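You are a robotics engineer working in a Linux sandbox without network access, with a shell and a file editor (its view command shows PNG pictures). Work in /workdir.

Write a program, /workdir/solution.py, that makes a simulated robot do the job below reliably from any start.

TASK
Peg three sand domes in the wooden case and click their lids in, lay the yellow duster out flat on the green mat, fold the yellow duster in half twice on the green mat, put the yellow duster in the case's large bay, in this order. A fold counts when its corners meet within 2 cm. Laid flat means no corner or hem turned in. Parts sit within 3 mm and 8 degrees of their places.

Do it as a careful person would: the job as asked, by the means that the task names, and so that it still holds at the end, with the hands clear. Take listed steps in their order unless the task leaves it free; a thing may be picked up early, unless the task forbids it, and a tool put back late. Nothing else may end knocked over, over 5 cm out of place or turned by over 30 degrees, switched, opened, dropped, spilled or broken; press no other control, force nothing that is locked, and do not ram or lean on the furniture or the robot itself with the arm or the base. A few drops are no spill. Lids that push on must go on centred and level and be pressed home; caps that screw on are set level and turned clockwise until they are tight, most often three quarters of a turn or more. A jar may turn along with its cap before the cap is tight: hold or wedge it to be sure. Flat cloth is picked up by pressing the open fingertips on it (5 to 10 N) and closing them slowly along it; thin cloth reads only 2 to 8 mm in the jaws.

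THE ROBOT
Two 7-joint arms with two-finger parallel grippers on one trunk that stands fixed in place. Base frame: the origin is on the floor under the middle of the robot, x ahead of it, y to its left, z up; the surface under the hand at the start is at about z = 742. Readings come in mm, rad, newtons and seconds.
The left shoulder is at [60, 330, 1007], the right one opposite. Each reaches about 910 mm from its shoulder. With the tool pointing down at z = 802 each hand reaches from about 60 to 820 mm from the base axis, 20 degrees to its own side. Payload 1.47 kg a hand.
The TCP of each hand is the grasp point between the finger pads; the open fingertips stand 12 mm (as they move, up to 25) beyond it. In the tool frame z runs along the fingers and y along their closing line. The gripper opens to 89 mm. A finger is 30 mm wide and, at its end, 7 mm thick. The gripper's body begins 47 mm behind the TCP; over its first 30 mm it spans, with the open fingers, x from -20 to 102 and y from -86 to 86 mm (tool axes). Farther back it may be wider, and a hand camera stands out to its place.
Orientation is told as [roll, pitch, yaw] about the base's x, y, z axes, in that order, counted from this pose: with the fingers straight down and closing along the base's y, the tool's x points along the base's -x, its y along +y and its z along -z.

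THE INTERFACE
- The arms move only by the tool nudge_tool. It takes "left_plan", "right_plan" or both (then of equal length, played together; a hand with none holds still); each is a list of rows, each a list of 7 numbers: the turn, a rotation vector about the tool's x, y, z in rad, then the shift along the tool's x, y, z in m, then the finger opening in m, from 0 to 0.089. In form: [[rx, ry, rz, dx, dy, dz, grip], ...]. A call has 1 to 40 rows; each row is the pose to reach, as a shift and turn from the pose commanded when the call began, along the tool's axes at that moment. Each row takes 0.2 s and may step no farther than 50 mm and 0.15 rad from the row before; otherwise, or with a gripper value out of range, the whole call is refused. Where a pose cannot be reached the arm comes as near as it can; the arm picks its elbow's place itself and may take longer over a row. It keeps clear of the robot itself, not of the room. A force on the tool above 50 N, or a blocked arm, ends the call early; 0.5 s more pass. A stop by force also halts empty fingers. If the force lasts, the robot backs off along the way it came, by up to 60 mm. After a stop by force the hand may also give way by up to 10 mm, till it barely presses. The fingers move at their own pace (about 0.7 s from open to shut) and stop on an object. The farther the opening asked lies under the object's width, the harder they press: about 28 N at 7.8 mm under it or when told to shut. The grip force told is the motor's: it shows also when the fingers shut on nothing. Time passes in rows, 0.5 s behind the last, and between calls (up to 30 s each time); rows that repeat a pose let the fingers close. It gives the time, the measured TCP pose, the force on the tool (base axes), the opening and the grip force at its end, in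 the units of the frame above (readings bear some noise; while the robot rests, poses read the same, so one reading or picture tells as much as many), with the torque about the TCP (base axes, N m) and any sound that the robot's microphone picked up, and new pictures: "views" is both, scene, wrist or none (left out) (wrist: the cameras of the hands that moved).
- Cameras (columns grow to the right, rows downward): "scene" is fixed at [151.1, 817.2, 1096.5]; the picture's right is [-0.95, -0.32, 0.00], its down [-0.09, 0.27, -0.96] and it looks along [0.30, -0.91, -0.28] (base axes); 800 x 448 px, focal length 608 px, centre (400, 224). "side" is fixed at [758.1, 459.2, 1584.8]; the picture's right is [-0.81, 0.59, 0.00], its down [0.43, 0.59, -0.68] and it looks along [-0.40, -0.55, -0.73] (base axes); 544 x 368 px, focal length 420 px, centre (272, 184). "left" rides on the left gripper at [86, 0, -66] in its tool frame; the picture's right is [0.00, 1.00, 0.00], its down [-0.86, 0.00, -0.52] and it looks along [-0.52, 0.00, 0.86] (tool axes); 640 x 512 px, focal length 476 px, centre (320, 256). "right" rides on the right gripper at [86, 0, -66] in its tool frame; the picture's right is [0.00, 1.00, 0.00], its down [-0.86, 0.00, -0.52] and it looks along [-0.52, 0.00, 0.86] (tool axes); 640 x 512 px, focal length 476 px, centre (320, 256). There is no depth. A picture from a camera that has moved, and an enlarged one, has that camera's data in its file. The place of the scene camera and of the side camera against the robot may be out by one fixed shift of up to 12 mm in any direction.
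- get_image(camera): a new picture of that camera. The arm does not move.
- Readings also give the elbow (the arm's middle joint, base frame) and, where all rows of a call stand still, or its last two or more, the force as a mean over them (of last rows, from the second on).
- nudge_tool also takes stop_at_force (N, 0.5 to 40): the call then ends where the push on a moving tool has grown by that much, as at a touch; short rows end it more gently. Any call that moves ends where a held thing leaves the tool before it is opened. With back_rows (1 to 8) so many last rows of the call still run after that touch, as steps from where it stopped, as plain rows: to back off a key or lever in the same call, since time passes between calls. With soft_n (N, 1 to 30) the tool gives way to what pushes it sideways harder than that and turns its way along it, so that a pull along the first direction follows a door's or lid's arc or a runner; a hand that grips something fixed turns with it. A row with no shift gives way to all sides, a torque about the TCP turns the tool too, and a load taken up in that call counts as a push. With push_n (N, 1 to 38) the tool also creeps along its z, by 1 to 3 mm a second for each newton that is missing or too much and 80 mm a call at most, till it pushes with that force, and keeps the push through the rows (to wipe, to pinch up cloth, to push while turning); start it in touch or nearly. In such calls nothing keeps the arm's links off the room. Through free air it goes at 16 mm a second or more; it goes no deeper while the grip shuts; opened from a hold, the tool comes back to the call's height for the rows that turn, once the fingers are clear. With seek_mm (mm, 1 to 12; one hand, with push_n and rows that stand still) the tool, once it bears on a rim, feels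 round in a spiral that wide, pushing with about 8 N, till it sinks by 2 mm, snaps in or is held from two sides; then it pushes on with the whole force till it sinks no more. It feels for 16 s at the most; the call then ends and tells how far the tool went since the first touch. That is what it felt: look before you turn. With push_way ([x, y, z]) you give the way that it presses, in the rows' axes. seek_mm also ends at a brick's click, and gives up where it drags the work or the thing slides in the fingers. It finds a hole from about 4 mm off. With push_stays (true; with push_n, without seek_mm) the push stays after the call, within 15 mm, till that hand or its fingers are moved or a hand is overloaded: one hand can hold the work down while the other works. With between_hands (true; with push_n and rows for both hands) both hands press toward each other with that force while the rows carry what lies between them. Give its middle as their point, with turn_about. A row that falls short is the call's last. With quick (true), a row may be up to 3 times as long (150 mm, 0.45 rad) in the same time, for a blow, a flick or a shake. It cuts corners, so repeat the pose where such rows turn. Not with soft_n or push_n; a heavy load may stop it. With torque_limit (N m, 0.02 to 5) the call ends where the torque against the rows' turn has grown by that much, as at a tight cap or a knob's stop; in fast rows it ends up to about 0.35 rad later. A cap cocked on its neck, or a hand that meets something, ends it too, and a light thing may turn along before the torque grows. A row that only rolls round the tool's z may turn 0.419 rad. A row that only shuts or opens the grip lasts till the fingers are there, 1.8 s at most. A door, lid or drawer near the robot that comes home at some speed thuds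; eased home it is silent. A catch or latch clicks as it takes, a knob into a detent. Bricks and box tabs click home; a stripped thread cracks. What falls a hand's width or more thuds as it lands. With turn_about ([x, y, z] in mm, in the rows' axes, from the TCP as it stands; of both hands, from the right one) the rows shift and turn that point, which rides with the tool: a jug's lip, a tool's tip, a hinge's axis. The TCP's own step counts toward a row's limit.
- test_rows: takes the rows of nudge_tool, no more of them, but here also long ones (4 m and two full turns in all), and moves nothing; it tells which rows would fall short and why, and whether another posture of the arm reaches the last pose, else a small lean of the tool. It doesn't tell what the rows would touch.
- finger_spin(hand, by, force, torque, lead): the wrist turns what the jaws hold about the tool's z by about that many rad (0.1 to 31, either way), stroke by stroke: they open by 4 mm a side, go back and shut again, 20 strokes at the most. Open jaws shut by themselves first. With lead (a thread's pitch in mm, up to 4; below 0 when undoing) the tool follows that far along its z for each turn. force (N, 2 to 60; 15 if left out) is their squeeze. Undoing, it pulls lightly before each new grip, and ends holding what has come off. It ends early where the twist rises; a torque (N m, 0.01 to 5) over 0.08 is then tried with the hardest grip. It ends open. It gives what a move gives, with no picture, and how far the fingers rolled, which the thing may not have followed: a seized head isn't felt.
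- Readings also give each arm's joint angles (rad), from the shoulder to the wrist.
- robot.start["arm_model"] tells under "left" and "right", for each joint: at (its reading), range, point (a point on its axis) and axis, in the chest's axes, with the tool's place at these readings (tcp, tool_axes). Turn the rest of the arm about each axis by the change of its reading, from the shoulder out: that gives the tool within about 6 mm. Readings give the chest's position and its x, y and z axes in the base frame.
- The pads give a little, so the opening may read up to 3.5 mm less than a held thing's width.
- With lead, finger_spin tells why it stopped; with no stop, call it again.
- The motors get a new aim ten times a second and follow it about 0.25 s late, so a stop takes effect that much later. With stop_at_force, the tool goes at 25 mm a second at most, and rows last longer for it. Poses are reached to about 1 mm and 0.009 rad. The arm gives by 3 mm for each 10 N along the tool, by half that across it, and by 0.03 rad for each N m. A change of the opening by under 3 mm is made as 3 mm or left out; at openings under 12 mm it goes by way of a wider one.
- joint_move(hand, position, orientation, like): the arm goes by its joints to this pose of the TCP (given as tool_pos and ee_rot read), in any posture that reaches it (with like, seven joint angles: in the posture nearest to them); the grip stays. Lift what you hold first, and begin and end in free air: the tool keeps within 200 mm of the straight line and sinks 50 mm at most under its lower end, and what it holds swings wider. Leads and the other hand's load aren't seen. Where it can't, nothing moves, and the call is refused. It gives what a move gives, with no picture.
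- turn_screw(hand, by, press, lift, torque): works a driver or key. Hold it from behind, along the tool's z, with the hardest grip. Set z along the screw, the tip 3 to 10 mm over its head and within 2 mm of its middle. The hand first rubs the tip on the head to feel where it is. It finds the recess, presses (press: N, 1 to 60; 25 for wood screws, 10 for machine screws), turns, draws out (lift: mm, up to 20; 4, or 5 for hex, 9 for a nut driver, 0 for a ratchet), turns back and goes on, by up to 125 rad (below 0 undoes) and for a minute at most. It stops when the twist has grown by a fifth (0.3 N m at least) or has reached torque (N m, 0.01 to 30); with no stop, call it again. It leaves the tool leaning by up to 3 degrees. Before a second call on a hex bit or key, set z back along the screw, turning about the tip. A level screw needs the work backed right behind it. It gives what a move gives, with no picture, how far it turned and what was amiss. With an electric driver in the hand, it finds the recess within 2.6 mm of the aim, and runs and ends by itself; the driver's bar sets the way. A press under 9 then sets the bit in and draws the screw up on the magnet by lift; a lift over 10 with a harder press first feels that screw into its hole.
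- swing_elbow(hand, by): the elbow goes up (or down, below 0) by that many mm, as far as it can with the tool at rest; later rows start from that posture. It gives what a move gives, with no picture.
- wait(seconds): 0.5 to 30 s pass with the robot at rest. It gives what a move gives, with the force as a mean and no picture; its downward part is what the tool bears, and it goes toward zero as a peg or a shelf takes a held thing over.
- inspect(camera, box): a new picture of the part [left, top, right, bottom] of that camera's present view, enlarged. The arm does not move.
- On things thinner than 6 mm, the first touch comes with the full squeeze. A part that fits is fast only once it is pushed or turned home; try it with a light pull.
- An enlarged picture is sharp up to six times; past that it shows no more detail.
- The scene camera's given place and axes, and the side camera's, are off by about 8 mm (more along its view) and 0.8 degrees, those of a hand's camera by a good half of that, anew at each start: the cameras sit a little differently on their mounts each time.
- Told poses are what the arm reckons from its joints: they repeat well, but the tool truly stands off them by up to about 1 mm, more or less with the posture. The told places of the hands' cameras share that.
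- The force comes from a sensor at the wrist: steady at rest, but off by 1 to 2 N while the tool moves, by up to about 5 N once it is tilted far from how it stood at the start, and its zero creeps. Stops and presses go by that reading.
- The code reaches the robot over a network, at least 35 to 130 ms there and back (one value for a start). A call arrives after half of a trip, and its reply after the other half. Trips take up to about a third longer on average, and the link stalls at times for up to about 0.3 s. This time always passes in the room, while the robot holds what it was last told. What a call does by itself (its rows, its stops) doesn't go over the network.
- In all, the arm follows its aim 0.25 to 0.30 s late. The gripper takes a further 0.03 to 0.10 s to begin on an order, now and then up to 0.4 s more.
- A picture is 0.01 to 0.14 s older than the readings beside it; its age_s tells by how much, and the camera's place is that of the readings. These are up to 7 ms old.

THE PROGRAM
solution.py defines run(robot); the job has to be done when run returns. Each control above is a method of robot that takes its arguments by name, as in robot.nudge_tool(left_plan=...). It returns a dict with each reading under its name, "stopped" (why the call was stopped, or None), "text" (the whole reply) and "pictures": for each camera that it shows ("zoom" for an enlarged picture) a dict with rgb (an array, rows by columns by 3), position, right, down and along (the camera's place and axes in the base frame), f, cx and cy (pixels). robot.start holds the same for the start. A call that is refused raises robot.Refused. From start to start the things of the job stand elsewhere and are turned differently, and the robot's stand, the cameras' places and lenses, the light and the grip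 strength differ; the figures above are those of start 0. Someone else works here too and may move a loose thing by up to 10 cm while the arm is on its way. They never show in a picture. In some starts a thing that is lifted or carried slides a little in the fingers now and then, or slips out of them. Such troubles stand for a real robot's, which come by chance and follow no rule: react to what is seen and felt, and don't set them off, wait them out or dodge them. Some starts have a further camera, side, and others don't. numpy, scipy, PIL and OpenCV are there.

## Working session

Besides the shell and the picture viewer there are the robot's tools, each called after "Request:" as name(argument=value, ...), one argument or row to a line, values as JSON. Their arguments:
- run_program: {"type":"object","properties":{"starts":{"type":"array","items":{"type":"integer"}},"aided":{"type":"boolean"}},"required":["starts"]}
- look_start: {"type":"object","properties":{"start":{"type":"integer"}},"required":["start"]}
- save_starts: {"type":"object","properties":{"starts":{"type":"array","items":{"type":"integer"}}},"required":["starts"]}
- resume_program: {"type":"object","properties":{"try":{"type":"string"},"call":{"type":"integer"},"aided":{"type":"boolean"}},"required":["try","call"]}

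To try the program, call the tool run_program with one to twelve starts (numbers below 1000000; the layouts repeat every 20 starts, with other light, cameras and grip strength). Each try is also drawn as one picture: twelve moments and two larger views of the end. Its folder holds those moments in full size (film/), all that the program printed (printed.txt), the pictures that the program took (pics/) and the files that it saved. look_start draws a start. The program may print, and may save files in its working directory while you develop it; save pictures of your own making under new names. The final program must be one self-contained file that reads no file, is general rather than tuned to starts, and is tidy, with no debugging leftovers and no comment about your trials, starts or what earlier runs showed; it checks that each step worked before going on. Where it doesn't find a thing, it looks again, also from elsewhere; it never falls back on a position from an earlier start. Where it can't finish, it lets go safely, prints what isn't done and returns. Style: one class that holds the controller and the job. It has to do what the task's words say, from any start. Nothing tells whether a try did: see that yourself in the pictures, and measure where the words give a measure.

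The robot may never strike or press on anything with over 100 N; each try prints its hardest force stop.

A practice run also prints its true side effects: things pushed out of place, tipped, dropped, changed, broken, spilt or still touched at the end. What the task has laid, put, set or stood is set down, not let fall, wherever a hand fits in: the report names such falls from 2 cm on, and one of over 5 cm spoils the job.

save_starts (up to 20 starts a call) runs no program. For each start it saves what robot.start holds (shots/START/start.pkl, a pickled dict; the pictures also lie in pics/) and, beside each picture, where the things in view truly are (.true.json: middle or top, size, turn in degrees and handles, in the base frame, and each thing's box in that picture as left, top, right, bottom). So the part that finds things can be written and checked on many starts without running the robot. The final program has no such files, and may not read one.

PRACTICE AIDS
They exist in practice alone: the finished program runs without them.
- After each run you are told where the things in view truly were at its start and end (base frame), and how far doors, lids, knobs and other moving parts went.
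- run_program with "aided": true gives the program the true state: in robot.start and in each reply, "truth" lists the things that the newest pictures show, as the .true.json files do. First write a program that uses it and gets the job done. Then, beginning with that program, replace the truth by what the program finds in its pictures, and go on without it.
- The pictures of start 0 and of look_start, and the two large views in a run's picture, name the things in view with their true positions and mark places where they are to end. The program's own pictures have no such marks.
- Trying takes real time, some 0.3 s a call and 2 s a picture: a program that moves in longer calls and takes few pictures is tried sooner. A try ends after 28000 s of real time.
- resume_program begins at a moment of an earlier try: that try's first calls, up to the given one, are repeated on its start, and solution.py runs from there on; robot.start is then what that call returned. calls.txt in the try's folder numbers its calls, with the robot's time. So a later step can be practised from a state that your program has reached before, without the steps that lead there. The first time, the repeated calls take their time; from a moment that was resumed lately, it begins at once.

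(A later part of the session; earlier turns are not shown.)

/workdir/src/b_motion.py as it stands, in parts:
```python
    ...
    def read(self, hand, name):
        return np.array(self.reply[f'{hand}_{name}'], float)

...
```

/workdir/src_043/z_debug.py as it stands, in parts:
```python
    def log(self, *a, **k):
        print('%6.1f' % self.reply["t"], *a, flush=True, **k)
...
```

Request:
run_program(
  starts=[60,61,62,63,64,66,67,69,71,72,75,78],
  aided=true,
)

```text
start 60: the program ran to its end; ended at 662 s after 341 calls; force stops 0; side effects: none; picture: runs/044_start60/film.png
truly, at the start (base frame, mm): collared sand dome middle [306.0, 269.0, 768.0], turned -93.0 degrees; collared sand dome middle [374.0, 266.0, 768.0], turned -93.0 degrees; collared sand dome middle [450.0, 255.0, 768.0], turned -39.0 degrees; cast lid middle [303.0, 211.0, 756.0], turned -93.0 degrees; cast lid middle [246.0, 292.0, 748.0], turned -35.0 degrees; cast lid middle [448.0, 198.0, 756.0], turned -23.0 degrees; yellow duster middle [467.0, -279.0, 761.0], its own corners [[425.0, -302.0, 743.0], [341.0, -322.0, 744.0], [506.0, -220.0, 775.0], [587.0, -269.0, 743.0]], 21% lying open; green mat top [591.0, 10.0, 742.0], turned -90.0 degrees; case's large bay top [427.0, 50.0, 748.0], turned -90.0 degrees; dome board middle [372.0, 242.0, 746.0], turned -93.0 degrees; wooden case middle [390.0, 50.0, 754.0], turned -90.0 degrees
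truly, at the end (base frame, mm): collared sand dome middle [306.0, 269.0, 768.0], turned -93.0 degrees; collared sand dome middle [374.0, 266.0, 768.0], turned -93.0 degrees; collared sand dome middle [450.0, 255.0, 768.0], turned -39.0 degrees; cast lid middle [303.0, 211.0, 756.0], turned -93.0 degrees; cast lid middle [246.0, 292.0, 748.0], turned -35.0 degrees; cast lid middle [448.0, 198.0, 756.0], turned -23.0 degrees; yellow duster middle [426.0, -290.0, 746.0], its own corners [[359.0, -147.0, 753.0], [537.0, -117.0, 755.0], [589.0, -439.0, 750.0], [326.0, -456.0, 744.0]], 77% lying open; green mat top [591.0, 10.0, 742.0], turned -90.0 degrees; case's large bay top [427.0, 50.0, 748.0], turned -90.0 degrees; dome board middle [372.0, 242.0, 746.0], turned -93.0 degrees; wooden case middle [390.0, 50.0, 754.0], turned -90.0 degrees
real 2173

start 61: the program ran to its end; ended at 300 s after 176 calls; force stops 0; side effects: none; picture: runs/044_start61/film.png
truly, at the start (base frame, mm): collared sand dome middle [277.0, 323.0, 765.0], turned 115.0 degrees; collared sand dome middle [351.0, 274.0, 768.0], turned -93.0 degrees; collared sand dome middle [413.0, 213.0, 768.0], turned 176.0 degrees; cast lid middle [313.0, 218.0, 756.0], turned 22.0 degrees; cast lid middle [354.0, 230.0, 756.0], turned -62.0 degrees; cast lid middle [468.0, 299.0, 748.0], turned 117.0 degrees; yellow duster middle [547.0, -329.0, 764.0], its own corners [[528.0, -359.0, 743.0], [423.0, -359.0, 753.0], [534.0, -307.0, 789.0], [677.0, -332.0, 743.0]], 23% lying open; green mat top [591.0, 10.0, 742.0], turned -90.0 degrees; case's large bay top [427.0, 50.0, 748.0], turned -90.0 degrees; wooden case middle [390.0, 50.0, 754.0], turned -90.0 degrees; dome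 board middle [350.0, 250.0, 746.0], turned -93.0 degrees
truly, at the end (base frame, mm): collared sand dome middle [277.0, 323.0, 765.0], turned 115.0 degrees; collared sand dome middle [351.0, 274.0, 768.0], turned -93.0 degrees; collared sand dome middle [413.0, 213.0, 768.0], turned 176.0 degrees; cast lid middle [313.0, 218.0, 756.0], turned 22.0 degrees; cast lid middle [354.0, 230.0, 756.0], turned -62.0 degrees; cast lid middle [468.0, 299.0, 748.0], turned 117.0 degrees; yellow duster middle [421.0, -210.0, 747.0], its own corners [[499.0, -128.0, 752.0], [492.0, -142.0, 745.0], [487.0, -142.0, 743.0], [493.0, -116.0, 757.0]], 27% lying open; green mat top [591.0, 10.0, 742.0], turned -90.0 degrees; case's large bay top [427.0, 50.0, 748.0], turned -90.0 degrees; dome board middle [350.0, 250.0, 746.0], turned -93.0 degrees; wooden case middle [390.0, 50.0, 754.0], turned -90.0 degrees
real 894

start 62: the program ran to its end; ended at 223 s after 119 calls; force stops 0; side effects: none; picture: runs/044_start62/film.png
truly, at the start (base frame, mm): collared sand dome middle [261.0, 416.0, 765.0], turned 168.0 degrees; collared sand dome middle [332.0, 307.0, 768.0], turned 1.0 degrees; collared sand dome middle [414.0, 415.0, 766.0], turned -168.0 degrees; cast lid middle [261.0, 273.0, 748.0], turned 48.0 degrees; cast lid middle [338.0, 418.0, 748.0], turned -129.0 degrees; cast lid middle [398.0, 358.0, 756.0], turned 4.0 degrees; yellow duster middle [512.0, -211.0, 762.0], its own corners [[482.0, -251.0, 743.0], [385.0, -237.0, 751.0], [594.0, -178.0, 758.0], [651.0, -202.0, 743.0]], 25% lying open; green mat top [592.0, 110.0, 742.0], turned -90.0 degrees; case's large bay top [427.0, 150.0, 748.0], turned -90.0 degrees; dome board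 middle [355.0, 350.0, 746.0], turned -90.0 degrees; wooden case middle [390.0, 150.0, 754.0], turned -90.0 degrees
truly, at the end (base frame, mm): collared sand dome middle [261.0, 416.0, 765.0], turned 168.0 degrees; collared sand dome middle [332.0, 307.0, 768.0], turned 1.0 degrees; collared sand dome middle [414.0, 415.0, 766.0], turned -168.0 degrees; cast lid middle [261.0, 273.0, 748.0], turned 48.0 degrees; cast lid middle [338.0, 418.0, 748.0], turned -129.0 degrees; cast lid middle [398.0, 358.0, 756.0], turned 4.0 degrees; yellow duster middle [539.0, -210.0, 744.0], its own corners [[356.0, -71.0, 743.0], [386.0, -376.0, 743.0], [724.0, -348.0, 744.0], [684.0, -56.0, 747.0]], 98% lying open; green mat top [592.0, 110.0, 742.0], turned -90.0 degrees; case's large bay top [427.0, 150.0, 748.0], turned -90.0 degrees; dome board middle [355.0, 350.0, 746.0], turned -90.0 degrees; wooden case middle [390.0, 150.0, 754.0], turned -90.0 degrees
real 753

start 63: the program ran to its end; ended at 590 s after 322 calls; force stops 0; side effects: none; picture: runs/044_start63/film.png
truly, at the start (base frame, mm): collared sand dome middle [300.0, 387.0, 768.0], turned -23.0 degrees; collared sand dome middle [461.0, 329.0, 768.0], turned 34.0 degrees; collared sand dome middle [462.0, 416.0, 765.0], turned -151.0 degrees; cast lid middle [333.0, 292.0, 756.0], turned 151.0 degrees; cast lid middle [381.0, 327.0, 756.0], turned 109.0 degrees; cast lid middle [244.0, 340.0, 748.0], turned 178.0 degrees; yellow duster middle [509.0, -168.0, 767.0], its own corners [[489.0, -177.0, 743.0], [392.0, -188.0, 764.0], [631.0, -206.0, 763.0], [620.0, -196.0, 743.0]], 22% lying open; green mat top [591.0, 110.0, 742.0], turned -90.0 degrees; case's large bay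 top [427.0, 150.0, 748.0], turned -90.0 degrees; wooden case middle [390.0, 150.0, 754.0], turned -90.0 degrees; dome board middle [376.0, 345.0, 746.0], turned -88.0 degrees
truly, at the end (base frame, mm): collared sand dome middle [300.0, 387.0, 768.0], turned -23.0 degrees; collared sand dome middle [461.0, 329.0, 768.0], turned 34.0 degrees; collared sand dome middle [462.0, 416.0, 765.0], turned -151.0 degrees; cast lid middle [333.0, 292.0, 756.0], turned 151.0 degrees; cast lid middle [381.0, 327.0, 756.0], turned 109.0 degrees; cast lid middle [244.0, 340.0, 748.0], turned 178.0 degrees; yellow duster middle [448.0, 145.0, 755.0], its own corners [[525.0, 215.0, 749.0], [505.0, 211.0, 751.0], [518.0, 229.0, 756.0], [522.0, 222.0, 749.0]], 27% lying open; green mat top [591.0, 110.0, 742.0], turned -90.0 degrees; case's large bay top [427.0, 150.0, 748.0], turned -90.0 degrees; dome board middle [376.0, 345.0, 746.0], turned -88.0 degrees; wooden case middle [390.0, 150.0, 754.0], turned -90.0 degrees
real 1713

start 64: the program ran to its end; ended at 549 s after 318 calls; force stops 0; side effects: none; picture: runs/044_start64/film.png
truly, at the start (base frame, mm): collared sand dome middle [256.0, 309.0, 765.0], turned -124.0 degrees; collared sand dome middle [355.0, 274.0, 768.0], turned -90.0 degrees; collared sand dome middle [469.0, 269.0, 765.0], turned -32.0 degrees; cast lid middle [312.0, 216.0, 756.0], turned -46.0 degrees; cast lid middle [251.0, 188.0, 748.0], turned 120.0 degrees; cast lid middle [352.0, 224.0, 756.0], turned 47.0 degrees; yellow duster middle [535.0, -333.0, 761.0], its own corners [[525.0, -357.0, 743.0], [410.0, -370.0, 752.0], [497.0, -377.0, 743.0], [664.0, -325.0, 743.0]], 30% lying open; green mat top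 [591.0, 10.0, 742.0], turned -90.0 degrees; case's large bay top [427.0, 50.0, 748.0], turned -90.0 degrees; wooden case middle [390.0, 50.0, 754.0], turned -90.0 degrees; dome board middle [355.0, 250.0, 746.0], turned -90.0 degrees
truly, at the end (base frame, mm): collared sand dome middle [256.0, 309.0, 765.0], turned -124.0 degrees; collared sand dome middle [355.0, 274.0, 768.0], turned -90.0 degrees; collared sand dome middle [469.0, 269.0, 765.0], turned -32.0 degrees; cast lid middle [312.0, 216.0, 756.0], turned -46.0 degrees; cast lid middle [251.0, 188.0, 748.0], turned 120.0 degrees; cast lid middle [352.0, 224.0, 756.0], turned 47.0 degrees; yellow duster middle [409.0, 57.0, 759.0], its own corners [[429.0, 117.0, 749.0], [509.0, 132.0, 755.0], [520.0, 128.0, 749.0], [503.0, 85.0, 750.0]], 30% lying open; green mat top [591.0, 10.0, 742.0], turned -90.0 degrees; case's large bay top [427.0, 50.0, 748.0], turned -90.0 degrees; dome board middle [355.0, 250.0, 746.0], turned -90.0 degrees; wooden case middle [390.0, 50.0, 754.0], turned -90.0 degrees
real 1617

start 66: the program ran to its end; ended at 726 s after 402 calls; force stops 0; side effects: none; picture: runs/044_start66/film.png
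truly, at the start (base frame, mm): collared sand dome middle [291.0, 217.0, 765.0], turned -77.0 degrees; collared sand dome middle [404.0, 271.0, 765.0], turned -145.0 degrees; collared sand dome middle [472.0, 227.0, 768.0], turned -88.0 degrees; cast lid middle [310.0, 173.0, 756.0], turned 99.0 degrees; cast lid middle [364.0, 158.0, 756.0], turned 11.0 degrees; cast lid middle [473.0, 169.0, 756.0], turned -38.0 degrees; yellow duster middle [587.0, -358.0, 763.0], its own corners [[587.0, -390.0, 743.0], [489.0, -436.0, 747.0], [576.0, -362.0, 795.0], [721.0, -345.0, 743.0]], 26% lying open; green mat top [642.0, -40.0, 742.0], turned -90.0 degrees; case's large bay top [477.0, 0.0, 748.0], turned -90.0 degrees; wooden case middle [440.0, 0.0, 754.0], turned -90.0 degrees; dome board middle [404.0, 201.0, 746.0], turned -88.0 degrees
truly, at the end (base frame, mm): collared sand dome middle [291.0, 217.0, 765.0], turned -77.0 degrees; collared sand dome middle [404.0, 271.0, 765.0], turned -145.0 degrees; collared sand dome middle [472.0, 227.0, 768.0], turned -88.0 degrees; cast lid middle [310.0, 173.0, 756.0], turned 99.0 degrees; cast lid middle [364.0, 158.0, 756.0], turned 11.0 degrees; cast lid middle [473.0, 169.0, 756.0], turned -38.0 degrees; yellow duster middle [499.0, -1.0, 760.0], its own corners [[456.0, -55.0, 753.0], [582.0, 62.0, 771.0], [585.0, 61.0, 749.0], [576.0, 65.0, 751.0]], 23% lying open; green mat top [642.0, -40.0, 742.0], turned -90.0 degrees; case's large bay top [477.0, 0.0, 748.0], turned -90.0 degrees; dome board middle [404.0, 201.0, 746.0], turned -88.0 degrees; wooden case middle [440.0, 0.0, 754.0], turned -90.0 degrees
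real 2258

start 67: the program ran to its end; ended at 570 s after 322 calls; force stops 0; side effects: none; picture: runs/044_start67/film.png
truly, at the start (base frame, mm): collared sand dome middle [330.0, 351.0, 766.0], turned 127.0 degrees; collared sand dome middle [435.0, 337.0, 768.0], turned -83.0 degrees; collared sand dome middle [502.0, 345.0, 768.0], turned -83.0 degrees; cast lid middle [443.0, 287.0, 756.0], turned -38.0 degrees; cast lid middle [385.0, 239.0, 748.0], turned 68.0 degrees; cast lid middle [488.0, 271.0, 756.0], turned 146.0 degrees; yellow duster middle [572.0, -232.0, 767.0], its own corners [[560.0, -264.0, 743.0], [462.0, -276.0, 752.0], [550.0, -240.0, 800.0], [705.0, -206.0, 743.0]], 23% lying open; green mat top [641.0, 60.0, 742.0], turned -90.0 degrees; case's large bay top [477.0, 100.0, 748.0], turned -90.0 degrees; wooden case middle [440.0, 100.0, 754.0], turned -90.0 degrees; dome board middle [437.0, 313.0, 746.0], turned -83.0 degrees
truly, at the end (base frame, mm): collared sand dome middle [330.0, 351.0, 766.0], turned 127.0 degrees; collared sand dome middle [435.0, 337.0, 768.0], turned -83.0 degrees; collared sand dome middle [502.0, 345.0, 768.0], turned -83.0 degrees; cast lid middle [443.0, 287.0, 756.0], turned -38.0 degrees; cast lid middle [385.0, 239.0, 748.0], turned 68.0 degrees; cast lid middle [488.0, 271.0, 756.0], turned 146.0 degrees; yellow duster middle [486.0, 95.0, 753.0], its own corners [[569.0, 159.0, 756.0], [557.0, 175.0, 758.0], [559.0, 171.0, 752.0], [552.0, 152.0, 750.0]], 26% lying open; green mat top [641.0, 60.0, 742.0], turned -90.0 degrees; case's large bay top [477.0, 100.0, 748.0], turned -90.0 degrees; dome board middle [437.0, 313.0, 746.0], turned -83.0 degrees; wooden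 case middle [440.0, 100.0, 754.0], turned -90.0 degrees
real 1796

start 69: the program ran to its end; ended at 588 s after 307 calls; force stops 0; side effects: none; picture: runs/044_start69/film.png
truly, at the start (base frame, mm): collared sand dome middle [247.0, 399.0, 765.0], turned -72.0 degrees; collared sand dome middle [387.0, 418.0, 765.0], turned 94.0 degrees; collared sand dome middle [452.0, 333.0, 768.0], turned 135.0 degrees; cast lid middle [241.0, 308.0, 748.0], turned -22.0 degrees; cast lid middle [382.0, 355.0, 756.0], turned -175.0 degrees; cast lid middle [305.0, 360.0, 756.0], turned -171.0 degrees; yellow duster middle [525.0, -189.0, 764.0], its own corners [[491.0, -193.0, 743.0], [405.0, -155.0, 761.0], [576.0, -141.0, 785.0], [635.0, -256.0, 743.0]], 25% lying open; green mat top [591.0, 110.0, 742.0], turned -90.0 degrees; case's large bay top [427.0, 150.0, 748.0], turned -90.0 degrees; wooden case middle [390.0, 150.0, 754.0], turned -90.0 degrees; dome board middle [355.0, 350.0, 746.0], turned -90.0 degrees
truly, at the end (base frame, mm): collared sand dome middle [247.0, 399.0, 765.0], turned -72.0 degrees; collared sand dome middle [387.0, 418.0, 765.0], turned 94.0 degrees; collared sand dome middle [452.0, 333.0, 768.0], turned 135.0 degrees; cast lid middle [241.0, 308.0, 748.0], turned -22.0 degrees; cast lid middle [382.0, 355.0, 756.0], turned -175.0 degrees; cast lid middle [305.0, 360.0, 756.0], turned -171.0 degrees; yellow duster middle [582.0, -217.0, 744.0], its own corners [[723.0, -368.0, 749.0], [431.0, -359.0, 743.0], [457.0, -56.0, 743.0], [741.0, -64.0, 754.0]], 89% lying open; green mat top [591.0, 110.0, 742.0], turned -90.0 degrees; case's large bay top [427.0, 150.0, 748.0], turned -90.0 degrees; dome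 board middle [355.0, 350.0, 746.0], turned -90.0 degrees; wooden case middle [390.0, 150.0, 754.0], turned -90.0 degrees
real 1862

start 71: the program ran to its end; ended at 210 s after 108 calls; force stops 0; side effects: pressed on wallx- with the arm or base; picture: runs/044_start71/film.png
truly, at the start (base frame, mm): collared sand dome middle [433.0, 450.0, 765.0], turned 34.0 degrees; collared sand dome middle [548.0, 441.0, 768.0], turned -93.0 degrees; collared sand dome middle [615.0, 465.0, 768.0], turned 93.0 degrees; cast lid middle [524.0, 385.0, 756.0], turned 25.0 degrees; cast lid middle [542.0, 339.0, 748.0], turned -48.0 degrees; cast lid middle [438.0, 399.0, 749.0], turned 108.0 degrees; yellow duster middle [601.0, -155.0, 763.0], its own corners [[566.0, -184.0, 743.0], [510.0, -121.0, 755.0], [673.0, -129.0, 764.0], [690.0, -229.0, 743.0]], 21% lying open; green mat top [741.0, 160.0, 742.0], turned -90.0 degrees; case's large bay top [577.0, 200.0, 748.0], turned -90.0 degrees; wooden case middle [540.0, 200.0, 754.0], turned -90.0 degrees; dome board middle [546.0, 417.0, 746.0], turned -93.0 degrees
truly, at the end (base frame, mm): collared sand dome middle [433.0, 450.0, 765.0], turned 34.0 degrees; collared sand dome middle [548.0, 441.0, 768.0], turned -93.0 degrees; collared sand dome middle [615.0, 465.0, 768.0], turned 93.0 degrees; cast lid middle [524.0, 385.0, 756.0], turned 25.0 degrees; cast lid middle [542.0, 339.0, 748.0], turned -48.0 degrees; cast lid middle [438.0, 399.0, 749.0], turned 108.0 degrees; yellow duster middle [458.0, -147.0, 748.0], its own corners [[602.0, -186.0, 743.0], [386.0, -317.0, 749.0], [598.0, -125.0, 747.0], [413.0, 41.0, 750.0]], 45% lying open; green mat top [741.0, 160.0, 742.0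], turned -90.0 degrees; case's large bay top [577.0, 200.0, 748.0], turned -90.0 degrees; dome board middle [546.0, 417.0, 746.0], turned -93.0 degrees; wooden case middle [540.0, 200.0, 754.0], turned -90.0 degrees
real 637

start 72: the program ran to its end; ended at 483 s after 269 calls; force stops 0; side effects: none; picture: runs/044_start72/film.png
truly, at the start (base frame, mm): collared sand dome middle [248.0, 396.0, 768.0], turned 69.0 degrees; collared sand dome middle [337.0, 373.0, 768.0], turned -97.0 degrees; collared sand dome middle [453.0, 380.0, 765.0], turned -165.0 degrees; cast lid middle [243.0, 313.0, 756.0], turned 6.0 degrees; cast lid middle [285.0, 344.0, 756.0], turned 179.0 degrees; cast lid middle [420.0, 288.0, 756.0], turned 125.0 degrees; yellow duster middle [449.0, -225.0, 766.0], its own corners [[424.0, -237.0, 743.0], [345.0, -265.0, 766.0], [508.0, -204.0, 778.0], [586.0, -217.0, 743.0]], 25% lying open; green mat top [591.0, 110.0, 742.0], turned -90.0 degrees; case's large bay top [427.0, 150.0, 748.0], turned -90.0 degrees; wooden case middle [390.0, 150.0, 754.0], turned -90.0 degrees; dome board middle [334.0, 349.0, 746.0], turned -97.0 degrees
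truly, at the end (base frame, mm): collared sand dome middle [248.0, 396.0, 768.0], turned 69.0 degrees; collared sand dome middle [337.0, 373.0, 768.0], turned -97.0 degrees; collared sand dome middle [453.0, 380.0, 765.0], turned -165.0 degrees; cast lid middle [243.0, 313.0, 756.0], turned 6.0 degrees; cast lid middle [285.0, 344.0, 756.0], turned 179.0 degrees; cast lid middle [420.0, 288.0, 756.0], turned 125.0 degrees; yellow duster middle [425.0, 145.0, 761.0], its own corners [[508.0, 224.0, 761.0], [402.0, 107.0, 749.0], [492.0, 241.0, 755.0], [434.0, 107.0, 769.0]], 24% lying open; green mat top [591.0, 110.0, 742.0], turned -90.0 degrees; case's large bay top [427.0, 150.0, 748.0], turned -90.0 degrees; dome board middle [334.0, 349.0, 746.0], turned -97.0 degrees; wooden case middle [390.0, 150.0, 754.0], turned -90.0 degrees
real 1454

start 75: the program ran to its end; ended at 711 s after 400 calls; force stops 0; side effects: none; picture: runs/044_start75/film.png
truly, at the start (base frame, mm): collared sand dome middle [395.0, 416.0, 766.0], turned 166.0 degrees; collared sand dome middle [481.0, 464.0, 766.0], turned 143.0 degrees; collared sand dome middle [575.0, 468.0, 765.0], turned -86.0 degrees; cast lid middle [458.0, 404.0, 756.0], turned 141.0 degrees; cast lid middle [447.0, 355.0, 756.0], turned 84.0 degrees; cast lid middle [511.0, 337.0, 748.0], turned -168.0 degrees; yellow duster middle [564.0, -160.0, 766.0], its own corners [[537.0, -170.0, 743.0], [448.0, -146.0, 765.0], [583.0, -103.0, 779.0], [711.0, -194.0, 743.0]], 23% lying open; green mat top [741.0, 160.0, 742.0], turned -90.0 degrees; case's large bay top [577.0, 200.0, 748.0], turned -90.0 degrees; wooden case middle [540.0, 200.0, 754.0], turned -90.0 degrees; dome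 board middle [505.0, 400.0, 746.0], turned -90.0 degrees
truly, at the end (base frame, mm): collared sand dome middle [395.0, 416.0, 766.0], turned 166.0 degrees; collared sand dome middle [481.0, 464.0, 766.0], turned 143.0 degrees; collared sand dome middle [575.0, 468.0, 765.0], turned -86.0 degrees; cast lid middle [458.0, 404.0, 756.0], turned 141.0 degrees; cast lid middle [447.0, 355.0, 756.0], turned 84.0 degrees; cast lid middle [511.0, 337.0, 748.0], turned -168.0 degrees; yellow duster middle [590.0, 194.0, 758.0], its own corners [[661.0, 281.0, 755.0], [672.0, 276.0, 749.0], [679.0, 241.0, 749.0], [580.0, 183.0, 749.0]], 25% lying open; green mat top [741.0, 160.0, 742.0], turned -90.0 degrees; case's large bay top [577.0, 200.0, 748.0], turned -90.0 degrees; dome board middle [505.0, 400.0, 746.0], turned -90.0 degrees; wooden case middle [540.0, 200.0, 754.0], turned -90.0 degrees
real 2096

start 78: the program ran to its end; ended at 575 s after 303 calls; force stops 0; side effects: none; picture: runs/044_start78/film.png
truly, at the start (base frame, mm): collared sand dome middle [399.0, 457.0, 765.0], turned -59.0 degrees; collared sand dome middle [609.0, 467.0, 765.0], turned -2.0 degrees; collared sand dome middle [622.0, 389.0, 765.0], turned -3.0 degrees; cast lid middle [505.0, 428.0, 756.0], turned -121.0 degrees; cast lid middle [411.0, 362.0, 756.0], turned 144.0 degrees; cast lid middle [529.0, 362.0, 756.0], turned 41.0 degrees; yellow duster middle [659.0, -152.0, 763.0], its own corners [[630.0, -165.0, 743.0], [532.0, -184.0, 762.0], [629.0, -158.0, 798.0], [791.0, -128.0, 743.0]], 24% lying open; green mat top [741.0, 160.0, 742.0], turned -90.0 degrees; case's large bay top [577.0, 200.0, 748.0], turned -90.0 degrees; wooden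 case middle [540.0, 200.0, 754.0], turned -90.0 degrees; dome board middle [508.0, 406.0, 746.0], turned -94.0 degrees
truly, at the end (base frame, mm): collared sand dome middle [399.0, 457.0, 765.0], turned -59.0 degrees; collared sand dome middle [609.0, 467.0, 765.0], turned -2.0 degrees; collared sand dome middle [622.0, 389.0, 765.0], turned -3.0 degrees; cast lid middle [505.0, 428.0, 756.0], turned -121.0 degrees; cast lid middle [411.0, 362.0, 756.0], turned 144.0 degrees; cast lid middle [529.0, 362.0, 756.0], turned 41.0 degrees; yellow duster middle [586.0, -102.0, 746.0], its own corners [[433.0, -33.0, 743.0], [730.0, -22.0, 743.0], [731.0, -23.0, 746.0], [438.0, -26.0, 755.0]], 48% lying open; green mat top [741.0, 160.0, 742.0], turned -90.0 degrees; case's large bay top [577.0, 200.0, 748.0], turned -90.0 degrees; dome board middle [508.0, 406.0, 746.0], turned -94.0 degrees; wooden case middle [540.0, 200.0, 754.0], turned -90.0 degrees
real 1861
```

```bash
cd /workdir; cat > tools/sum.py <<'E'
import sys,re,glob
for d in sorted(glob.glob('/workdir/runs/%s*'%sys.argv[1])):
    L=open(d+'/log.txt').read().split('\n'); out=[]
    for l in L:
        m=re.search(r"cant': ([\d.]+).*free': (\d+)",l)
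        if m: out.append('[c%s f%s]'%m.groups())
        m=re.search(r'ROUND after (\S+) area (\d+)',l)
        if m: out.append('%s'%m[1] if m[1]!='inf' and int(m[1])<100 else '(%d%%)'%(int(m[2])/1030))
        m=re.search(r' DO (.*)',l)
        if m: out.append(m[1].replace(' ','_').replace('stroke','S').replace('again','s').replace('hem','H')+'>')
        if 'TROUBLE' in l or 'MISS' in l or 'RELAY' in l or 'STOPPED' in l or 'Error' in l: out.append('{'+l.strip()[:70]+'}')
        if l.endswith('FLAT'): out.append('\n   FLAT@'+l.split()[0])
        m=re.search(r'GAPS (\w+) .* near (\[.*\]) max (\d+)',l)
        if m: out.append('%s:%s'%(m[1],m[3] if int(m[3])<250 else sorted(set(map(int,eval(m[2]))))))
    print(d[-2:],' '.join(out).replace('> ','>'))
E
python3 tools/sum.py 044
```

```text
60 [c0.04 f20] (21%) one>(33%) ends>(43%) H+1>{119.8 MISS ['right'] {'left': array(2.4), 'right': array(0.)}} (40%) H-1>(42%) one>(21%) ends>(29%) one>(41%) ends>{293.4 MISS ['left'] {'left': array(0.), 'right': array(3.3)}} (45%) H+1>{333.8 MISS ['right'] {'left': array(3.5), 'right': array(1.5)}} {352.7 MISS ['right'] {'right': array(3.3)}} (45%) H-1>{412.9 MISS ['right'] {'left': array(2.4), 'right': array(5.9)}} {425.3 MISS ['right'] {'right': array(3.3)}} {436.8 MISS ['right'] {'right': array(0.)}} 56 1>30 S>53 H+1>23 H-1>49 1>18 S>22 -1>15 H-1_over>{655.6 TROUBLE! the duster does not come flat}
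61 [c0.0 f20] (23%) one>(35%) ends>(55%) H+1>8 
   FLAT@134.1 released:[17, 20] fold1:[4, 17] freed:38 smoothed:31 patted:30 rightside:30 fold2:30 slid:30 {297.5 TROUBLE! the duster's corners do not meet}
62 [c0.0 f20] (25%) one>(23%) ends>{81.4 MISS ['left'] {'left': array(0.), 'right': array(8.1)}} (34%) H+1>29 H-1>9 1>5 nearer>4 
   FLAT@198.5 {211.1 MISS ['right'] {'left': array(2.2), 'right': array(1.5)}} {217.0 TROUBLE! a pinch missed}
63 [c0.0 f20] (21%) one>(23%) ends>(52%) H+1>16 H-1>15 1>15 S>14 -1>14 H+1_over>50 S>35 s>34 1>11 -1>4 
   FLAT@358.4 released:[3, 12] fold1:[4, 12] freed:38 smoothed:23 patted:25 rightside:17 fold2:17 slid:16 freed:40 baypat:23 bay:23
64 [c0.0 f20] (30%) one>(36%) ends>(52%) H+1>{117.5 MISS ['right'] {'left': array(4.9), 'right': array(1.)}} (54%) H-1>58 1>51 S>74 H+1>55 H-1>{295.8 TROUBLE a move was refused: it found no way there; nothing moved} 18 1>4 nearer>4 
   FLAT@326.0 released:[6, 13] fold1:[5, 10] freed:25 smoothed:26 patted:26 rightside:27 fold2:27 slid:27 freed:80 baypat:92 bay:92 {546.4 TROUBLE! the duster's corners do not meet}
66 [c0.04 f20] (26%) one>{46.9 MISS ['right'] {'right': array(1.5)}} {60.2 MISS ['right'] {'right': array(0.)}} (40%) ends>(51%) H+1>{126.5 MISS ['right'] {'left': array(2.8), 'right': array(0.)}} (46%) H+1>(46%) one>(36%) ends>(47%) H+1>{267.3 MISS ['right'] {'left': array(2.8), 'right': array(1.5)}} (42%) one>(36%) ends>(50%) H+1>86 H-1>{432.2 STOPPED stopped in row 3 (left hand): the held thing left the to} {432.2 TROUBLE stopped in row 3 (left hand): the held thing left the to} 19 H-1>42 1>12 S>7 
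   FLAT@511.6 released:[12, 26] fold1:[11, 29] freed:174 smoothed:189 patted:187 rightside:181 fold2:181 slid:186 freed:166 baypat:174 bay:174 {723.6 TROUBLE! the duster hangs over the rim of the bay}
67 [c0.0 f20] (22%) one>(31%) ends>(41%) H+1>84 H-1>22 1>12 S>12 -1>12 H-1>13 1>10 S>9 -1>9 
   FLAT@331.6 released:[4, 23] fold1:[2, 21] freed:31 smoothed:28 patted:27 rightside:27 fold2:27 slid:27 freed:30 baypat:25 bay:25
69 [c0.04 f6] (24%) one>(29%) ends>{86.9 MISS ['right'] {'left': array(3.6), 'right': array(1.2)}} (49%) H+1>(66%) H-1>(63%) one>(40%) ends>(43%) H+1>46 H-1>{311.2 MISS ['right'] {'left': array(2.3), 'right': array(0.)}} 16 1>12 S>25 -1>17 H+1>14 H+1_over>60 S>58 1>41 H-1>17 1>14 S>{582.0 TROUBLE! the duster does not come flat}
71 [c0.04 f20] (20%) one>(31%) ends>{100.8 STOPPED stopped in row 3 (right hand): the arm was blocked (fore} {100.8 TROUBLE stopped in row 3 (right hand): the arm was blocked (fore} {104.6 STOPPED stopped in row 4 (right hand): the arm was blocked (fore} {104.6 TROUBLE again stopped in row 4 (right hand): the arm was blocked} {106.1 STOPPED stopped in row 4 (right hand): the arm was blocked (fore} {106.1 TROUBLE again stopped in row 4 (right hand): the arm was blocked} (51%) one>{132.0 MISS ['right'] {'right': array(0.)}} (36%) ends>{188.6 STOPPED stopped in row 2 (right hand): the arm was blocked (fore} {188.6 TROUBLE stopped in row 2 (right hand): the arm was blocked (fore} {191.0 STOPPED stopped in row 2 (right hand): the arm was blocked (fore} {191.0 TROUBLE again stopped in row 2 (right hand): the arm was blocked} {194.2 STOPPED stopped in row 2 (right hand): the arm was blocked (fore} {194.2 TROUBLE again stopped in row 2 (right hand): the arm was blocked} {196.0 STOPPED stopped in row 3 (right hand): the arm was blocked (fore}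 {196.0 TROUBLE again stopped in row 3 (right hand): the arm was blocked} {198.3 STOPPED stopped in row 4 (right hand): the arm was blocked (fore} {198.3 TROUBLE again stopped in row 4 (right hand): the arm was blocked} {199.2 STOPPED stopped in row 2 (right hand): the arm was blocked (fore} {199.2 TROUBLE! stopped in row 2 (right hand): the arm was blocked (for} {201.5 STOPPED stopped in row 3 (right hand): the arm was blocked (fore} {201.5 TROUBLE again stopped in row 3 (right hand): the arm was blocked}
72 [c0.0 f20] (25%) one>(40%) ends>{81.0 MISS ['left'] {'left': array(0.), 'right': array(9.4)}} (48%) H+1>(69%) H-1>{158.6 MISS ['right'] {'left': array(2.5), 'right': array(1.4)}} 7 1>8 S>3 
   FLAT@238.9 released:[3, 28] fold1:[10, 20] freed:145 smoothed:150 patted:150 rightside:155 fold2:155 slid:157 freed:151 baypat:162 bay:162
75 [c0.04 f20] (22%) one>(35%) ends>{100.6 STOPPED stopped in row 3 (right hand): the arm was blocked (fore} {100.6 TROUBLE stopped in row 3 (right hand): the arm was blocked (fore} {104.0 STOPPED stopped in row 4 (right hand): the arm was blocked (fore} {104.0 TROUBLE again stopped in row 4 (right hand): the arm was blocked} (49%) one>(33%) ends>(56%) H+1>49 H-1>37 1>28 S>34 H+1>28 H+1_over>88 H-1>{401.8 MISS ['left'] {'left': array(1.5), 'right': array(2.5)}} 36 1>8 S>5 
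   FLAT@478.7 released:[8, 14] fold1:[4, 5] freed:18 smoothed:13 patted:13 rightside:13 fold2:13 slid:12 freed:124 baypat:131 bay:131
78 [c0.04 f6] (23%) one>{48.9 MISS ['right'] {'right': array(0.)}} (29%) ends>{121.0 STOPPED stopped in row 3 (right hand): the arm was blocked (fore} {121.0 TROUBLE stopped in row 3 (right hand): the arm was blocked (fore} {124.4 STOPPED stopped in row 3 (right hand): the arm was blocked (fore} {124.4 TROUBLE again stopped in row 3 (right hand): the arm was blocked} (57%) one>(39%) ends>(38%) H+1>(39%) H+1>(41%) one>79 ends>(49%) H+1>16 H-1>14 1>3 nearer>3 
   FLAT@458.7 released:[4] fold1:[4, 6] {563.1 STOPPED stopped in row 11 (right hand): the held thing left the } {563.1 TROUBLE! stopped in row 11 (right hand): the held thing left the}
```

```bash
cd /workdir; for r in 043 044; do echo $r miss $(cat runs/$r*/log.txt | grep -c MISS) lifted $(cat runs/$r*/log.txt | grep -c lifted); done
python3 - <<'E'
import re,glob
for d in sorted(glob.glob('runs/044*')):
    L=open(d+'/log.txt').read().split('\n'); flat=False; cur={}
    for l in L:
        if l.endswith('FLAT'): flat=True; print(d[-2:])
        if not flat: continue
        m=re.match(r'\s*([\d.]+) (press|worked|shut|lifted) (.*)',l)
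        if m:
            for p in m[3].split(' | '):
                q=re.match(r'(\w) \[([^\]]*)\] o\[([^\]]*)\] F\[([^\]]*)\] w([\d.]+) ff([\d.]+)',p)
                pos=eval(q[2]); F=eval(q[4])
                cur.setdefault(q[1],[]).append('%s z%.1f F%.0f w%s'%(m[2][0],pos[2],F[2],q[5]))
                if m[2]=='lifted': print('   ',m[1],q[1],[round(v) for v in pos[:2]],' | '.join(cur.pop(q[1])[-6:-1]),'->',q[5])
        if 'TRUE pinched' in l: print('        ',l.split('TRUE')[1])
E
```

```text
043 miss 17 lifted 129
044 miss 21 lifted 143
61
    145.4 l [404, -150] p z769.1 F8 w40.4 | w z770.2 F7 w11.6 | s z769.9 F2 w2.4 -> 2.4
    145.4 r [617, -155] p z767.3 F7 w40.8 | w z768.1 F6 w11.2 | s z768.2 F3 w2.4 -> 2.4
    213.4 l [400, -196] p z762.6 F7 w66.8 | w z768.3 F8 w11.6 | s z767.9 F0 w2.4 -> 2.4
          pinched [[401, -196, 33], [702, -200, 3], [698, -200, 1], [401, -197, 39]]
    225.9 r [377, -328] p z763.6 F12 w61.2 | w z768.0 F9 w11.2 | s z769.2 F-0 w2.0 -> 2.0
          pinched [[400, -194, 34], [697, -202, 3], [693, -201, 1], [399, -194, 40]]
62
    211.1 l [413, -82] p z768.1 F8 w40.3 | w z769.2 F6 w11.1 | s z769.0 F3 w2.2 -> 2.2
    211.1 r [653, -73] p z768.4 F8 w40.3 | w z769.5 F7 w11.5 | s z769.1 F3 w1.5 -> 1.5
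63
    370.6 l [421, -93] p z768.8 F7 w40.7 | w z770.0 F7 w11.0 | s z769.7 F3 w2.3 -> 2.3
    370.6 r [658, -74] p z768.3 F8 w40.3 | w z769.3 F6 w10.6 | s z769.1 F3 w1.9 -> 1.9
    434.4 l [420, -106] p z762.5 F9 w66.9 | w z768.4 F8 w10.6 | s z767.9 F0 w2.7 -> 2.7
          pinched [[740, -90, 7], [738, -92, 5], [416, -105, 26], [422, -107, 34]]
    451.0 r [416, -222] p z762.5 F9 w66.9 | w z768.4 F7 w11.8 | s z769.1 F-0 w1.9 -> 1.9
          pinched [[737, -90, 7], [734, -91, 5], [416, -105, 25], [420, -105, 35]]
    540.1 l [518, -39] p z761.3 F11 w72.6 | w z768.5 F6 w11.0 | s z768.3 F1 w3.4 -> 3.4
          pinched [[524, -32, 29], [512, -27, 21], [520, -38, 59], [520, -37, 42]]
    553.0 r [527, -150] p z764.6 F4 w70.3 | p z761.1 F10 w72.6 | w z768.3 F6 w11.0 | s z768.0 F1 w2.7 -> 2.7
          pinched [[525, -31, 28], [514, -28, 20], [522, -29, 58], [521, -32, 42]]
64
    337.5 l [379, -157] p z768.7 F6 w40.2 | w z770.0 F6 w11.9 | s z769.9 F3 w2.4 -> 2.4
    337.5 r [594, -146] p z767.6 F8 w40.2 | w z769.1 F6 w11.9 | s z768.7 F4 w2.4 -> 2.4
    399.7 l [391, -205] p z762.3 F8 w66.8 | w z768.1 F8 w11.5 | s z767.8 F0 w2.8 -> 2.8
          pinched [[687, -185, 3], [391, -205, 25], [394, -208, 57], [685, -185, 15]]
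    412.5 r [387, -331] p z761.9 F6 w67.9 | w z768.1 F7 w11.5 | s z769.5 F0 w3.1 -> 3.1
          pinched [[677, -187, 3], [391, -206, 26], [389, -201, 57], [674, -187, 15]]
    498.9 l [492, -143] p z761.2 F10 w72.1 | w z768.1 F7 w11.2 | s z767.8 F2 w2.8 -> 2.8
          pinched [[494, -138, 4], [487, -147, 45], [499, -138, 26], [490, -144, 26]]
    511.3 r [484, -274] p z764.0 F5 w70.3 | p z759.6 F8 w76.3 | w z768.1 F7 w11.5 | s z767.8 F-0 w1.8 -> 1.8
          pinched [[495, -133, 4], [488, -144, 46], [499, -138, 25], [491, -144, 26]]
66
    523.0 l [418, -159] p z768.9 F7 w40.0 | w z769.9 F8 w10.5 | s z769.5 F2 w2.5 -> 2.5
    523.0 r [651, -178] p z767.8 F7 w40.5 | w z768.7 F6 w11.2 | s z768.4 F3 w2.5 -> 2.5
    581.7 l [349, -285] p z762.8 F8 w66.5 | w z768.5 F9 w9.2 | s z768.0 F4 w2.5 -> 2.5
          pinched [[359, -305, 41], [343, -280, 23], [652, -245, 4], [661, -249, 10]]
    592.9 r [347, -403] p z762.5 F9 w66.5 | w z768.0 F7 w8.8 | s z768.4 F-0 w1.5 -> 1.5
          pinched [[361, -299, 47], [343, -281, 23], [650, -245, 4], [659, -249, 10]]
    677.3 l [473, -196] p z761.1 F9 w73.5 | w z768.5 F7 w10.0 | s z768.1 F2 w3.5 -> 3.5
          pinched [[378, -331, 7], [475, -196, 51], [471, -197, 37], [474, -195, 35]]
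    690.4 r [480, -314] p z766.5 F4 w70.5 | p z759.5 F7 w76.5 | w z768.3 F6 w13.2 | s z768.5 F0 w9.2 -> 8.8
          pinched [[382, -323, 11], [476, -189, 51], [472, -193, 38], [475, -192, 35]]
67
    346.0 l [398, -96] p z769.1 F8 w40.3 | w z770.1 F7 w9.9 | s z770.0 F3 w2.3 -> 2.3
    346.0 r [616, -99] p z767.2 F8 w40.3 | w z768.4 F6 w9.9 | s z768.1 F4 w2.3 -> 2.3
    409.1 l [412, -146] p z762.6 F7 w66.5 | w z768.3 F7 w9.5 | s z768.4 F1 w4.6 -> 4.6
          pinched [[712, -145, 5], [409, -143, 24], [409, -145, 45], [695, -159, 3]]
    420.5 r [399, -272] p z761.5 F9 w66.9 | w z767.0 F5 w10.3 | s z768.6 F1 w1.9 -> 1.9
          pinched [[710, -145, 5], [410, -144, 23], [407, -142, 44], [693, -159, 3]]
    515.2 l [501, -97] p z759.8 F6 w76.4 | w z768.4 F7 w9.5 | s z768.4 F1 w5.3 | s z771.5 F0 w4.9 -> 4.9
          pinched [[502, -97, 44], [505, -95, 46], [500, -96, 49], [488, -108, 31]]
    533.9 r [492, -219] p z758.2 F9 w76.8 | w z766.6 F7 w8.7 | s z767.8 F1 w6.1 | s z771.0 F1 w6.1 | s z773.7 F1 w6.1 -> 6.1
          pinched [[503, -95, 45], [506, -92, 46], [502, -92, 49], [489, -107, 34]]
72
    252.6 l [458, -53] p z769.1 F8 w40.0 | w z769.8 F7 w10.8 | s z769.8 F2 w2.5 -> 2.5
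    252.6 r [674, -48] p z768.9 F8 w40.0 | w z769.7 F6 w10.1 | s z769.9 F4 w2.5 -> 2.5
    322.9 l [421, -122] p z762.8 F7 w66.2 | w z768.4 F7 w10.1 | s z769.0 F0 w2.9 -> 2.9
          pinched [[426, -124, 27], [709, -86, 6], [718, -90, 7], [441, -121, 38]]
    335.3 r [428, -247] p z762.9 F8 w66.2 | w z768.7 F8 w10.4 | s z769.4 F0 w2.9 -> 2.9
          pinched [[427, -124, 29], [705, -92, 5], [714, -96, 7], [446, -124, 56]]
    431.0 l [512, -43] p z759.7 F7 w76.7 | w z768.5 F7 w9.7 | s z768.4 F1 w4.7 -> 4.7
          pinched [[512, -44, 47], [511, -44, 30], [511, -42, 33], [457, -163, 14]]
    444.5 r [520, -171] p z767.6 F4 w69.8 | p z760.5 F6 w76.3 | w z769.1 F6 w10.8 | s z768.9 F1 w3.2 -> 3.2
          pinched [[514, -40, 47], [529, -33, 1], [512, -41, 33], [462, -153, 19]]
75
    489.9 l [446, -45] p z767.9 F9 w40.5 | w z768.8 F8 w11.2 | s z768.8 F4 w2.5 -> 2.5
    489.9 r [676, 13] p z771.3 F5 w40.9 | w z772.3 F6 w11.2 | s z772.2 F2 w2.1 -> 2.1
    555.1 l [460, -58] p z762.7 F6 w66.9 | w z769.3 F9 w10.4 | s z769.0 F4 w2.9 -> 2.9
          pinched [[459, -58, 30], [463, -59, 30], [783, -47, 10], [780, -46, 10]]
    567.8 r [457, -174] p z762.4 F9 w67.3 | w z768.5 F7 w11.2 | s z769.3 F0 w2.1 -> 2.1
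          pinched [[458, -58, 30], [462, -58, 31], [781, -48, 11], [778, -47, 11]]
    658.7 l [547, -3] p z759.5 F8 w77.1 | w z768.2 F6 w10.8 | s z768.0 F0 w4.0 -> 4.0
          pinched [[550, -2, 51], [555, 6, 44], [554, 5, 26], [561, 5, 9]]
    673.3 r [548, -110] p z764.6 F4 w70.5 | p z759.9 F8 w77.1 | w z768.7 F7 w13.1 | s z768.5 F1 w11.2 | s z771.5 F0 w11.2 -> 11.2
          pinched [[552, 4, 51], [556, 10, 42], [554, 4, 25], [567, 1, 9]]
78
    472.9 l [440, 1] p z768.6 F8 w40.4 | w z769.9 F7 w11.6 | s z769.9 F3 w2.4 -> 2.4
    472.9 r [658, 14] p z767.7 F7 w40.0 | w z768.7 F6 w11.2 | s z768.7 F4 w2.4 -> 2.4
    539.8 l [436, -49] p z764.2 F7 w66.8 | w z769.5 F8 w11.6 | s z769.7 F3 w2.8 -> 2.8
          pinched [[434, -48, 28], [729, -22, 1], [731, -22, 4], [439, -50, 34]]
    553.4 r [443, -184] p z762.4 F8 w66.8 | w z767.9 F10 w11.2 | s z768.3 F-0 w0.0 -> 0.0
          pinched [[435, -48, 28], [730, -22, 1], [731, -23, 4], [439, -49, 36]]
```

```bash
cd /workdir; grep -B14 -m1 STOPPED runs/044_start71/log.txt | cut -c1-260 | tail -12; grep -m1 STOPPED runs/044_start71/log.txt; python3 - <<'E'
import json
for s in (71,75,78):
    T=[json.loads(l) for l in open(f'runs/044_start{s}/track.txt')]
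    i=next(i for i,t in enumerate(T) if t['stopped'] and 'blocked' in t['stopped'])
    print(s)
    for t in T[i-3:i+1]: print(t['t'],t['right_tool_pos'],t['right_ee_rot'],'elbow',t['right_elbow'],t['right_joint angles'])
E
grep -h "mat \[" runs/044_start7[158]/log.txt
```

```text
  63.8 plan cost 0.61 gap 83
  67.6 elbow right 4 [-6. 32.]
  70.0    joints off [-0.02, -0.01, 0.04, -0.0, -0.03, -0.01, 0.02]
  72.4 press l [527.5, -129.2, 767.1] o[-4.01, -0.0, -0.01] F[-1.9, 1.5, 8.3] w40.8 ff1.1 | r [691.3, -329.8, 770.4] o[-4.01, -0.0, -0.0] F[-0.7, 0.0, 5.8] w40.4 ff0.5
  74.8 worked l [526.8, -129.9, 768.4] o[-4.01, -0.0, -0.0] F[-1.3, 0.3, 7.6] w11.2 ff1.3 | r [691.7, -330.4, 772.0] o[-4.02, 0.0, -0.0] F[-0.6, -0.9, 6.2] w12.0 ff2.8
  81.2 shut l [526.7, -129.3, 768.3] o[-4.01, 0.0, -0.0] F[-1.1, 0.1, 3.9] w6.8 ff3.7 | r [691.3, -329.4, 772.7] o[-4.02, 0.01, -0.0] F[0.4, -0.6, 4.0] w7.2 ff3.5
  83.0 shut l [526.8, -127.7, 768.6] o[-4.01, 0.0, 0.0] F[-0.1, 0.2, 0.0] w2.4 ff26.3 | r [690.4, -329.1, 774.0] o[-4.02, 0.0, -0.0] F[-0.1, 0.1, 1.0] w3.1 ff28.3
  84.0 lifted l [527.2, -127.4, 793.7] o[-4.01, 0.0, 0.0] F[-0.3, 0.2, -0.4] w2.4 ff25.9 | r [690.5, -329.1, 798.3] o[-4.02, 0.0, -0.0] F[-0.4, 0.0, -0.2] w3.1 ff27.7
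  87.3 up l [731.0, -64.0, 1088.8] o[-4.7, 0.55, -0.25] F[0.3, 0.4, -0.3] w2.4 ff25.7 | r [738.6, -305.6, 1087.2] o[-4.7, 0.25, -0.0] F[0.0, -0.2, -0.2] w3.1 ff27.7
  89.2 taut from 235 to 277 l [731.1, -43.3, 1088.6] o[-4.7, 0.51, -0.24] F[0.0, -1.6, -0.1] w2.4 ff25.8 | r [738.3, -323.0, 1089.6] o[-4.7, 0.25, -0.1] F[-0.3, 2.0, -0.1] w3.1 ff28.1
  94.7 laid l [418.2, 9.7, 781.1] o[-4.7, 0.0, 0.0] F[0.0, -0.1, -0.1] w2.4 ff26.0 | r [419.7, -257.8, 780.4] o[-4.7, 0.0, 0.0] F[0.9, 0.2, 3.8] w3.1 ff28.0
 100.8 STOPPED stopped in row 3 (right hand): the arm was blocked (forearm on something outside); the commanded pose is now the measured one ['the right forearm leant on something, up to 24 N']
 100.8 STOPPED stopped in row 3 (right hand): the arm was blocked (forearm on something outside); the commanded pose is now the measured one ['the right forearm leant on something, up to 24 N']
71
94.7 [419.7, -257.8, 780.4] [-0.005, -0.002, 1.584] elbow [117.0, -282.0, 1295.0] [1.396, 0.124, -1.162, 2.621, 0.251, 0.478, 1.569]
95.7 [420.5, -258.1, 773.4] [-0.005, -0.007, 1.586] elbow [121.8, -270.0, 1291.9] [1.335, 0.168, -1.089, 2.616, 0.346, 0.464, 1.496]
98.7 [397.0, -258.5, 778.5] [-0.005, -0.003, 1.585] elbow [111.0, -330.0, 1299.9] [1.48, -0.035, -1.286, 2.705, -0.073, 0.442, 1.817]
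100.8 [397.4, -257.8, 797.6] [0.012, 0.005, 1.594] elbow [100.0, -358.0, 1301.0] [1.272, -0.131, -1.093, 2.676, -0.232, 0.552, 1.93]
75
95.9 [417.3, -319.0, 781.6] [0.007, 0.0, 1.579] elbow [118.0, -315.9, 1299.0] [1.103, 0.044, -1.058, 2.649, 0.084, 0.48, 1.532]
96.9 [417.8, -318.9, 772.2] [0.005, 0.0, 1.579] elbow [127.0, -300.0, 1296.0] [1.077, 0.105, -1.012, 2.648, 0.206, 0.454, 1.443]
98.7 [395.2, -319.5, 780.2] [0.005, 0.0, 1.578] elbow [101.9, -355.0, 1301.1] [1.18, -0.093, -1.183, 2.724, -0.19, 0.466, 1.733]
100.6 [394.7, -304.7, 795.3] [0.061, 0.025, 1.588] elbow [98.1, -360.9, 1301.1] [1.161, -0.126, -1.103, 2.667, -0.236, 0.607, 1.815]
78
114.9 [419.7, -297.7, 780.7] [0.002, -0.001, 1.601] elbow [119.0, -299.9, 1297.0] [1.283, 0.084, -1.168, 2.639, 0.173, 0.476, 1.503]
115.9 [420.9, -297.5, 772.6] [0.0, -0.005, 1.6] elbow [125.9, -284.1, 1294.0] [1.223, 0.143, -1.089, 2.632, 0.302, 0.459, 1.408]
118.7 [397.5, -297.9, 780.2] [0.002, 0.001, 1.599] elbow [106.1, -348.9, 1299.9] [1.292, -0.08, -1.227, 2.716, -0.171, 0.461, 1.763]
121.0 [399.3, -289.8, 808.3] [0.105, 0.026, 1.606] elbow [101.1, -362.9, 1300.1] [1.293, -0.136, -1.187, 2.597, -0.218, 0.717, 1.827]
  23.7 mat [ 345. -464.] near 393.10264234902513
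  23.6 mat [ 352. -463.] near 393.5415649452571
  24.3 mat [ 347. -459.] near 395.40287591122
```

```bash
cd /workdir; python3 - <<'E'
import re,glob,numpy as np
for d in sorted(glob.glob('runs/044*')):
    L=open(d+'/log.txt').read().split('\n'); flat=False; rows=[]
    for l in L:
        if l.endswith('FLAT'): flat=True
        if not flat: continue
        m=re.search(r'TRUE (look|end|landed|released) (.*)',l)
        if m: rows.append((m[1],np.array(eval(m[2]))))
        m=re.search(r'TRUE corners (\[\[.*\]\])',l)
        if m: rows.append(('fold1',np.array(eval(m[1]))-[0,0,742])); break
        if ' spread ' in l or ' held ' in l or 'stroked' in l: rows.append((l.split()[1],[(q[0],q[1],q[2]) for q in re.findall(r'(\w) \[[^\]]*, ([\d.]+)\] o\[[^\]]*\] F\[([^\]]*)\]',l)]))
    if not rows: continue
    c=[r for t,r in rows if t=='look'][-1]; o=np.argsort(c[:,2]); low=sorted(o[:2],key=lambda i:c[i,0]); top=sorted(o[2:],key=lambda i:c[i,0])
    print(d[-2:],re.search(r"cant': [\d.]+",'\n'.join(L))[0])
    for t,r in rows:
        if isinstance(r,list): print('    ',t,r); continue
        print('  %-8s'%t,' | '.join('short %3d back %3d z %2d (low %s)'%((r[a,0]-r[b,0])*s,r[b,1]-r[a,1],r[a,2],r[b].tolist()) for a,b,s in zip(top,low,(1,-1))))
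E
```

```text
61 cant': 0.0
  look     short  27 back  44 z 34 (low [382, -186, 8]) | short  60 back  22 z 37 (low [693, -212, 1])
  end      short  34 back   1 z 11 (low [382, -185, 8]) | short  46 back  -5 z 11 (low [693, -212, 1])
  landed   short  45 back   0 z  1 (low [383, -185, 9]) | short  54 back  -4 z  2 (low [693, -212, 1])
     spread [('l', '769.9', '2.2, 0.7, 2.7'), ('r', '767.4', '-4.4, 0.1, 5.0')]
  released short  13 back  -8 z  1 (low [385, -190, 8]) | short  20 back  -2 z  2 (low [700, -206, 1])
     held [('l', '770.6', '-0.3, 0.8, 2.4'), ('r', '769.7', '-2.3, -0.7, 7.9')]
     stroked [('l', '770.8', '4.7, -0.4, 4.5'), ('r', '769.8', '-3.3, -0.6, 8.6')]
     held [('l', '770.6', '-1.2, 1.7, 7.5'), ('r', '769.7', '-1.3, 0.4, 3.4')]
     stroked [('l', '770.7', '-0.6, 1.0, 7.3'), ('r', '769.6', '-2.6, 0.4, 4.0')]
  fold1    short  12 back -10 z  1 (low [387, -190, 7]) | short  -4 back   0 z  3 (low [700, -201, 1])Traceback (most recent call last):
  File "<stdin>", line 13, in <module>
IndexError: list index out of range
```

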